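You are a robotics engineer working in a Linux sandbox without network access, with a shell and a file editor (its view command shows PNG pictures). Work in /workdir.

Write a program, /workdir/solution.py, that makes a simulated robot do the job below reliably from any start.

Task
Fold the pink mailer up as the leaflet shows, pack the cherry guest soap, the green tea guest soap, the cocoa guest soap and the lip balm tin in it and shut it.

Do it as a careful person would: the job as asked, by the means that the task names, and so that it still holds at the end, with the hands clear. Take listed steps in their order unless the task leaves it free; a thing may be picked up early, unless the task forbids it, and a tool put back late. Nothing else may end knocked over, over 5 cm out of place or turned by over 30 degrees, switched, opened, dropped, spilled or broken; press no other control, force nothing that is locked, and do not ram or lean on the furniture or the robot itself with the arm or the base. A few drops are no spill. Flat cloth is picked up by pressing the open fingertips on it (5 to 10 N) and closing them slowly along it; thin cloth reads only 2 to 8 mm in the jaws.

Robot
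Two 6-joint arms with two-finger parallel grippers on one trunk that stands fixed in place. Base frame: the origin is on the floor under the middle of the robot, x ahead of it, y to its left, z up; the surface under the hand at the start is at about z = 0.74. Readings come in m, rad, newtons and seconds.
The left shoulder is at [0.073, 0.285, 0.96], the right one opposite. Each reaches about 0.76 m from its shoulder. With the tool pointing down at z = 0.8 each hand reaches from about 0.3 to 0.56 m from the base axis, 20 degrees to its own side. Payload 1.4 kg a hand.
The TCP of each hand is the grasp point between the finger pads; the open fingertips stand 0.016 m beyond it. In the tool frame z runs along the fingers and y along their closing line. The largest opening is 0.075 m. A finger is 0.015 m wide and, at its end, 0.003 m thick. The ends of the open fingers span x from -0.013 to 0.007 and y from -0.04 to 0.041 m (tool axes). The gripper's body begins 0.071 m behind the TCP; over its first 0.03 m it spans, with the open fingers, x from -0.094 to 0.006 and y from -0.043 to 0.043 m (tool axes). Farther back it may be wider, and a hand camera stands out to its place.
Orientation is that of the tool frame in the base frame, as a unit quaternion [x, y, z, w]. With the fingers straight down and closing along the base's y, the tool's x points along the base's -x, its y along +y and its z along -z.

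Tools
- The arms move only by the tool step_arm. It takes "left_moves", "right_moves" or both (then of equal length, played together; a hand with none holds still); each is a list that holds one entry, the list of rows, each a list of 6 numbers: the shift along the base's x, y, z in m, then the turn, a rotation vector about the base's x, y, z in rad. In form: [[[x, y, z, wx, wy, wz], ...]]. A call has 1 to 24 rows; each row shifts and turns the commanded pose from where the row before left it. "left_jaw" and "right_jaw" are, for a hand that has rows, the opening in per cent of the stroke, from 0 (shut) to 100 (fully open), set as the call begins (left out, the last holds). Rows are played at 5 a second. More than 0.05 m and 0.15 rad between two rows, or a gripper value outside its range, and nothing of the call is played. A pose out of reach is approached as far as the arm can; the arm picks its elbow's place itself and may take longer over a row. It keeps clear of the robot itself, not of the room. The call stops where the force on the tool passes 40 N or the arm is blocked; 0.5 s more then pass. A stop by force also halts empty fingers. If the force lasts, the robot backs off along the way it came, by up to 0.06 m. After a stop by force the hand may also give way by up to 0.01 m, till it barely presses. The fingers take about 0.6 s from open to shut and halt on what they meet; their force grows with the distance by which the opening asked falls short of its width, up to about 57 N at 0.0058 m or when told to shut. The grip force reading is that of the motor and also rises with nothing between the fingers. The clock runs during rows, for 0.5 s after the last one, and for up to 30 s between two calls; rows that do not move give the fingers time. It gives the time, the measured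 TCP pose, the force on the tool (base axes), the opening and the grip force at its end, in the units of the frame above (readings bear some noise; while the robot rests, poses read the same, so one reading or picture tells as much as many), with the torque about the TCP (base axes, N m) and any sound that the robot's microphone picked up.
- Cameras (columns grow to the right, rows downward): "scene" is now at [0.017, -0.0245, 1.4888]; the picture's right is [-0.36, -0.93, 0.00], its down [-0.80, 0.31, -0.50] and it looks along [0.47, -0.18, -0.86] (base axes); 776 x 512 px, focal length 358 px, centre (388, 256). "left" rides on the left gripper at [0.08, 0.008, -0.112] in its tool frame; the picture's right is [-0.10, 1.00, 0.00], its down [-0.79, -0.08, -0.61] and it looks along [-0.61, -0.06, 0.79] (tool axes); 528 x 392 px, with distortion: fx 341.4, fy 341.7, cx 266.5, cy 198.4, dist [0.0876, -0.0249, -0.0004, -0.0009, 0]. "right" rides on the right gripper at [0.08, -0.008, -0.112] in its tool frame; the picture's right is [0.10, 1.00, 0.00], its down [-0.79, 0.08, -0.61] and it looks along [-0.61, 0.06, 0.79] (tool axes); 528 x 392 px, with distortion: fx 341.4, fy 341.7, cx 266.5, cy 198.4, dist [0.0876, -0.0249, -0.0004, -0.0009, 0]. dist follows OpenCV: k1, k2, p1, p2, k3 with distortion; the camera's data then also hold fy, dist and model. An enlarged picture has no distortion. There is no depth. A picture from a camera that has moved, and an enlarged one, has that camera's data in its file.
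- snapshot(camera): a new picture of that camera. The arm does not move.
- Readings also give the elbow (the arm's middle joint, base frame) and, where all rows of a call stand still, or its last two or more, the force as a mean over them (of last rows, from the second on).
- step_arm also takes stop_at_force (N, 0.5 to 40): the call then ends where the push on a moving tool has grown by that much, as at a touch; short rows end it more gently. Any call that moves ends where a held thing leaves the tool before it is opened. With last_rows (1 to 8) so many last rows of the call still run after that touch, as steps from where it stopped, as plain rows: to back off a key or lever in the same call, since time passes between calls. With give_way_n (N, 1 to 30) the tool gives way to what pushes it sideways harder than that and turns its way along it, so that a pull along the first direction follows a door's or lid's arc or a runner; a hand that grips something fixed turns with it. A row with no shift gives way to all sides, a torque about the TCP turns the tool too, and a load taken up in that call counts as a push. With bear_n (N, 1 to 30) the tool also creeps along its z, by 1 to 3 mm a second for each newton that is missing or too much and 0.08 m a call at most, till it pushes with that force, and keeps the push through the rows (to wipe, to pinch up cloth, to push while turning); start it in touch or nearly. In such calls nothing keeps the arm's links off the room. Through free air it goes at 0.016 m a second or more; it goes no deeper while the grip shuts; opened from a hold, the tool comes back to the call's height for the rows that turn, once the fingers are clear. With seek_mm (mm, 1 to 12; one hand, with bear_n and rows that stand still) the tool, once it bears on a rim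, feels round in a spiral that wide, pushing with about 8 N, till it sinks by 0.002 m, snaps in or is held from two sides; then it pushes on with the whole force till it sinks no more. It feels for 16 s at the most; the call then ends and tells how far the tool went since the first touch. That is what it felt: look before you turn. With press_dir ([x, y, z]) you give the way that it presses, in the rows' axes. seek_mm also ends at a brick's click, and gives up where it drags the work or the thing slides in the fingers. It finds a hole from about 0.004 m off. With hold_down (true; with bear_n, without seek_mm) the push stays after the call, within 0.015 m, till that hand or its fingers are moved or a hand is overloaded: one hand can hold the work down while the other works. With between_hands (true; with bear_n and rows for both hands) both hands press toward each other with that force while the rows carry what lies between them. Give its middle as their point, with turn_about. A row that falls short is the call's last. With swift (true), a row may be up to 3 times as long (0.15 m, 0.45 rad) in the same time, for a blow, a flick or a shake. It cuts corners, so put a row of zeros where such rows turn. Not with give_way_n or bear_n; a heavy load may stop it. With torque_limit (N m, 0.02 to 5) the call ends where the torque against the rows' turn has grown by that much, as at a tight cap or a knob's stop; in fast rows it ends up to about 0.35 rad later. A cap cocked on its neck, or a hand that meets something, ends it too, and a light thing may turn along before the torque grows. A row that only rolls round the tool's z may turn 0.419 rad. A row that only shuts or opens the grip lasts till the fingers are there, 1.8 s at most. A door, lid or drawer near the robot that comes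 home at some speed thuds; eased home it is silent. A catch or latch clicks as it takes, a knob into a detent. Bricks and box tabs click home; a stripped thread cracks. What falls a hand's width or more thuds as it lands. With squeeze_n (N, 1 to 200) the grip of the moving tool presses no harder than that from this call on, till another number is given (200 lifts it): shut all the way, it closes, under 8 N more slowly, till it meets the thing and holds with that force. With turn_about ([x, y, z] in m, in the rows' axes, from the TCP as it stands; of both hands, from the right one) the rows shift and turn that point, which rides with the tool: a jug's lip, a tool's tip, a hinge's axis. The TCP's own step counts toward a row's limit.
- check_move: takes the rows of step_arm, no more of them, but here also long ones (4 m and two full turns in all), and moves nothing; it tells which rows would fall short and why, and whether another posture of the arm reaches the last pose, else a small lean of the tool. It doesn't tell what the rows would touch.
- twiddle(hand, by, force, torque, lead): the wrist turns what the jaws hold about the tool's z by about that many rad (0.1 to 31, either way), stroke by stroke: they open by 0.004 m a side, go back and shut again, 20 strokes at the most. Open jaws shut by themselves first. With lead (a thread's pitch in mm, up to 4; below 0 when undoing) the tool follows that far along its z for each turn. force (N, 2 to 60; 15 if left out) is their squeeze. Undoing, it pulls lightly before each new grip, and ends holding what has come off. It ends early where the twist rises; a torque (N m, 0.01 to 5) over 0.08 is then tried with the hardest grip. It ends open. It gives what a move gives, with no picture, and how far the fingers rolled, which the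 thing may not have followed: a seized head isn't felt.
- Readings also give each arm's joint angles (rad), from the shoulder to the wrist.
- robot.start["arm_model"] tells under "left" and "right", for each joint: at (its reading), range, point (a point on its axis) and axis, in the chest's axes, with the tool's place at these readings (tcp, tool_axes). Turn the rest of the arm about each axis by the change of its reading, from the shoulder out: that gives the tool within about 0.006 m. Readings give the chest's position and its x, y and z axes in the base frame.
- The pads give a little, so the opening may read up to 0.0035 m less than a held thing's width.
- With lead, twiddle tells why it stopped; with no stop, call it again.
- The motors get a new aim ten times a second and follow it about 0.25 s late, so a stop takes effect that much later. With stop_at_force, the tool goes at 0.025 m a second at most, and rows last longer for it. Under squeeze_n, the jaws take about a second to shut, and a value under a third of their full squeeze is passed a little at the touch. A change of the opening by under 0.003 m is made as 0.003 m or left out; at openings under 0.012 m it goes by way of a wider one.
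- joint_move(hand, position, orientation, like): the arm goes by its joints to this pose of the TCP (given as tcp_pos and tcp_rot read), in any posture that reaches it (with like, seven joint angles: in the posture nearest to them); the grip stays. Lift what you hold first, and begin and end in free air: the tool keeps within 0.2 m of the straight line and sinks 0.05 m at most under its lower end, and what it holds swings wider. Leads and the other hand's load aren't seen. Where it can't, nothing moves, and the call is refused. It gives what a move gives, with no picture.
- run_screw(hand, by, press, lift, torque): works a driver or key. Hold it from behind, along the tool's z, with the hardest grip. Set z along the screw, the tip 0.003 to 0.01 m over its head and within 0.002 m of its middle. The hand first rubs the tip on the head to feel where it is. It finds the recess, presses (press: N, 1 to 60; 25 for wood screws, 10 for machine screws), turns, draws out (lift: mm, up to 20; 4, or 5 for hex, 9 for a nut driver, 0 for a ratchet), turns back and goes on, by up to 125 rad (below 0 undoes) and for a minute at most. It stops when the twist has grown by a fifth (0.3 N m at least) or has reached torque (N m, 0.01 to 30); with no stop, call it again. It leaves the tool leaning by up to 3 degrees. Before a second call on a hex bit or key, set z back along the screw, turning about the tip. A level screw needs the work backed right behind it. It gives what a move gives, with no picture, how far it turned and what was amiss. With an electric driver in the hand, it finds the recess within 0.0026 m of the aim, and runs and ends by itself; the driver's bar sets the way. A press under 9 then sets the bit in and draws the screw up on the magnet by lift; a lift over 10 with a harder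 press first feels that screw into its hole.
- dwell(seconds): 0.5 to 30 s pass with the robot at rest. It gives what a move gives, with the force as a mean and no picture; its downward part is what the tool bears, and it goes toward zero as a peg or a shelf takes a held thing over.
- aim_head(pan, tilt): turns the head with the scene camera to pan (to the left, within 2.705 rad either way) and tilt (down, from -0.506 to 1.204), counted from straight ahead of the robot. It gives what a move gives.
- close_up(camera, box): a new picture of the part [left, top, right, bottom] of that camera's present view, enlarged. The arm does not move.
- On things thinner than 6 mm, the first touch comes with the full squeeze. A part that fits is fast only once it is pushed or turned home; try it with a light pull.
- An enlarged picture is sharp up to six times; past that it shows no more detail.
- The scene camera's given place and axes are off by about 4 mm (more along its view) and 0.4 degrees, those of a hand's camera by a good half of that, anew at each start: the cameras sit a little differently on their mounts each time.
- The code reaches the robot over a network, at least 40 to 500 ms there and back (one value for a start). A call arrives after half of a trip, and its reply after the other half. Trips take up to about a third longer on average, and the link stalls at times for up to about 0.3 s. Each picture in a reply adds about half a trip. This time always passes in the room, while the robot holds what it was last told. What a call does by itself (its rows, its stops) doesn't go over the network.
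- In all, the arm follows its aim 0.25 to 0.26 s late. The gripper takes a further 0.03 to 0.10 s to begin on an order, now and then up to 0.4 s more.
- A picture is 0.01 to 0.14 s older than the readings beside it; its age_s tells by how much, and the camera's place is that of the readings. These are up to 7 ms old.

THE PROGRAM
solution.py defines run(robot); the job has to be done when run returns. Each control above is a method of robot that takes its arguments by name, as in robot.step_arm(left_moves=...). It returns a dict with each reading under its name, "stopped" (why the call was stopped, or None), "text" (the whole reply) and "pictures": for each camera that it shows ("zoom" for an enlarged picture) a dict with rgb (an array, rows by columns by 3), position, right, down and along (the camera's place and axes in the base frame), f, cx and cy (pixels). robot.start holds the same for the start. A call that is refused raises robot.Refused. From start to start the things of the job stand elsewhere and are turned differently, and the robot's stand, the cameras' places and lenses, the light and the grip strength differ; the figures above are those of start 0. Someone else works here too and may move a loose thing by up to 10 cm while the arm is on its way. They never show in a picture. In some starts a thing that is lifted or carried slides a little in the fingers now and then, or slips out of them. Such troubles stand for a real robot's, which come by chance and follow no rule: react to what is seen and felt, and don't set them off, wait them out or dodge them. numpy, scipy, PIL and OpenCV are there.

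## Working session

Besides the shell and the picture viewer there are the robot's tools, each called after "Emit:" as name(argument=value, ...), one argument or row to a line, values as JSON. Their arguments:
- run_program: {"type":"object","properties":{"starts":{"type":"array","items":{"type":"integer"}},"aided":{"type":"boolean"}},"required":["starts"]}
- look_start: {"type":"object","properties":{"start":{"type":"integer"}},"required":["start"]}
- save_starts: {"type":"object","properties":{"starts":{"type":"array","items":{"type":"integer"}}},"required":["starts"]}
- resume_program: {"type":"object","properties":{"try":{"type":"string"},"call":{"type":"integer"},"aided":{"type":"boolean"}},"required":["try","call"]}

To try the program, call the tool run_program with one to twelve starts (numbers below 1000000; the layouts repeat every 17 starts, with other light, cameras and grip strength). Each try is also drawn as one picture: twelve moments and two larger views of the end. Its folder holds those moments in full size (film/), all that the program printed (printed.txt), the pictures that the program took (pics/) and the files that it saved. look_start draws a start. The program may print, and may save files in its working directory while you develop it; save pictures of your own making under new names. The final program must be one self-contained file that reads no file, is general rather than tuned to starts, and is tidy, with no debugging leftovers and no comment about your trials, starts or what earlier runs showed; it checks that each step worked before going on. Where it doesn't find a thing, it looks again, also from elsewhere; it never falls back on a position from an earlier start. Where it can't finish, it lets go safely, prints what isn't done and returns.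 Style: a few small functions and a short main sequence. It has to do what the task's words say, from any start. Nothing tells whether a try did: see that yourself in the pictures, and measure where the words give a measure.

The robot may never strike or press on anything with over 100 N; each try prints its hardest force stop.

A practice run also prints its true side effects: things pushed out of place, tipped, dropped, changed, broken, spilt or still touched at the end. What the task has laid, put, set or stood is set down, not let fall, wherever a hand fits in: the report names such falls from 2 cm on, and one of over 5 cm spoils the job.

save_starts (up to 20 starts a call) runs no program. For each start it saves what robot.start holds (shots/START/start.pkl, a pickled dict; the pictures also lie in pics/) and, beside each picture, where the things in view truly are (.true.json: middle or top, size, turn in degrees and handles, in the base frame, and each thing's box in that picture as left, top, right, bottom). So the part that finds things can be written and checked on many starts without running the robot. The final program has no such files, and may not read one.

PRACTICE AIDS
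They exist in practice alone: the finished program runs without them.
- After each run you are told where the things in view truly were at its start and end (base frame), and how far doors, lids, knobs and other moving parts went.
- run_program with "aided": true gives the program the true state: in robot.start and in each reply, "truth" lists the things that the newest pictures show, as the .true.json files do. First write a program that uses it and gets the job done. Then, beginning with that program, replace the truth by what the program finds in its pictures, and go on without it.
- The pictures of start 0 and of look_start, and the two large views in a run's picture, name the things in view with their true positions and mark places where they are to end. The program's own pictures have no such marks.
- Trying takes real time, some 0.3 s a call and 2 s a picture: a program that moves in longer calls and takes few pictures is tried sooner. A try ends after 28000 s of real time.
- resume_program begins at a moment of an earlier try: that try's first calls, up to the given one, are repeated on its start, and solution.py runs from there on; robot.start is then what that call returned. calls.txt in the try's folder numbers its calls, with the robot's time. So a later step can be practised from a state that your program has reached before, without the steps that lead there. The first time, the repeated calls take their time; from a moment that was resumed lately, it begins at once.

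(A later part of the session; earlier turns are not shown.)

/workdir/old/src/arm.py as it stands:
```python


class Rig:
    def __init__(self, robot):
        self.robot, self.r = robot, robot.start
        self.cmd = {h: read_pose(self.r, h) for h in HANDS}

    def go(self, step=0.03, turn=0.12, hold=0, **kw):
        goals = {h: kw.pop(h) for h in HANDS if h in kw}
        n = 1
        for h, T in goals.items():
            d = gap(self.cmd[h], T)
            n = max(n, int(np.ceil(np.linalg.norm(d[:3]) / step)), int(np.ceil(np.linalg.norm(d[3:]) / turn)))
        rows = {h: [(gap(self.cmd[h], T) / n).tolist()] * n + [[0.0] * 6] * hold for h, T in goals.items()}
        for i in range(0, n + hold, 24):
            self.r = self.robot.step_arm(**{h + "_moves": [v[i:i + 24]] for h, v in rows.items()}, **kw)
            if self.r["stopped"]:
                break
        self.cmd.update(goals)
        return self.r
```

```bash
cd /workdir && ls && wc -l dev.py src/*.py
```

```text
G.pkl
G2.pkl
cal_1.pkl
cal_14.pkl
calfit.py
caltest.py
dev.py
exp.py
fitbody.py
fitcol.py
fitcol2.py
geo.py
last.sh
mont.py
offcal.py
old
pics
runs
shots
solution.py
src
start0
stiff.py
stiff2.py
stiff3.py
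tab.py
topview.py
  388 dev.py
   55 src/a_math.py
  122 src/b_arm.py
   54 src/c_card.py
  113 src/e_rig.py
  732 total
```

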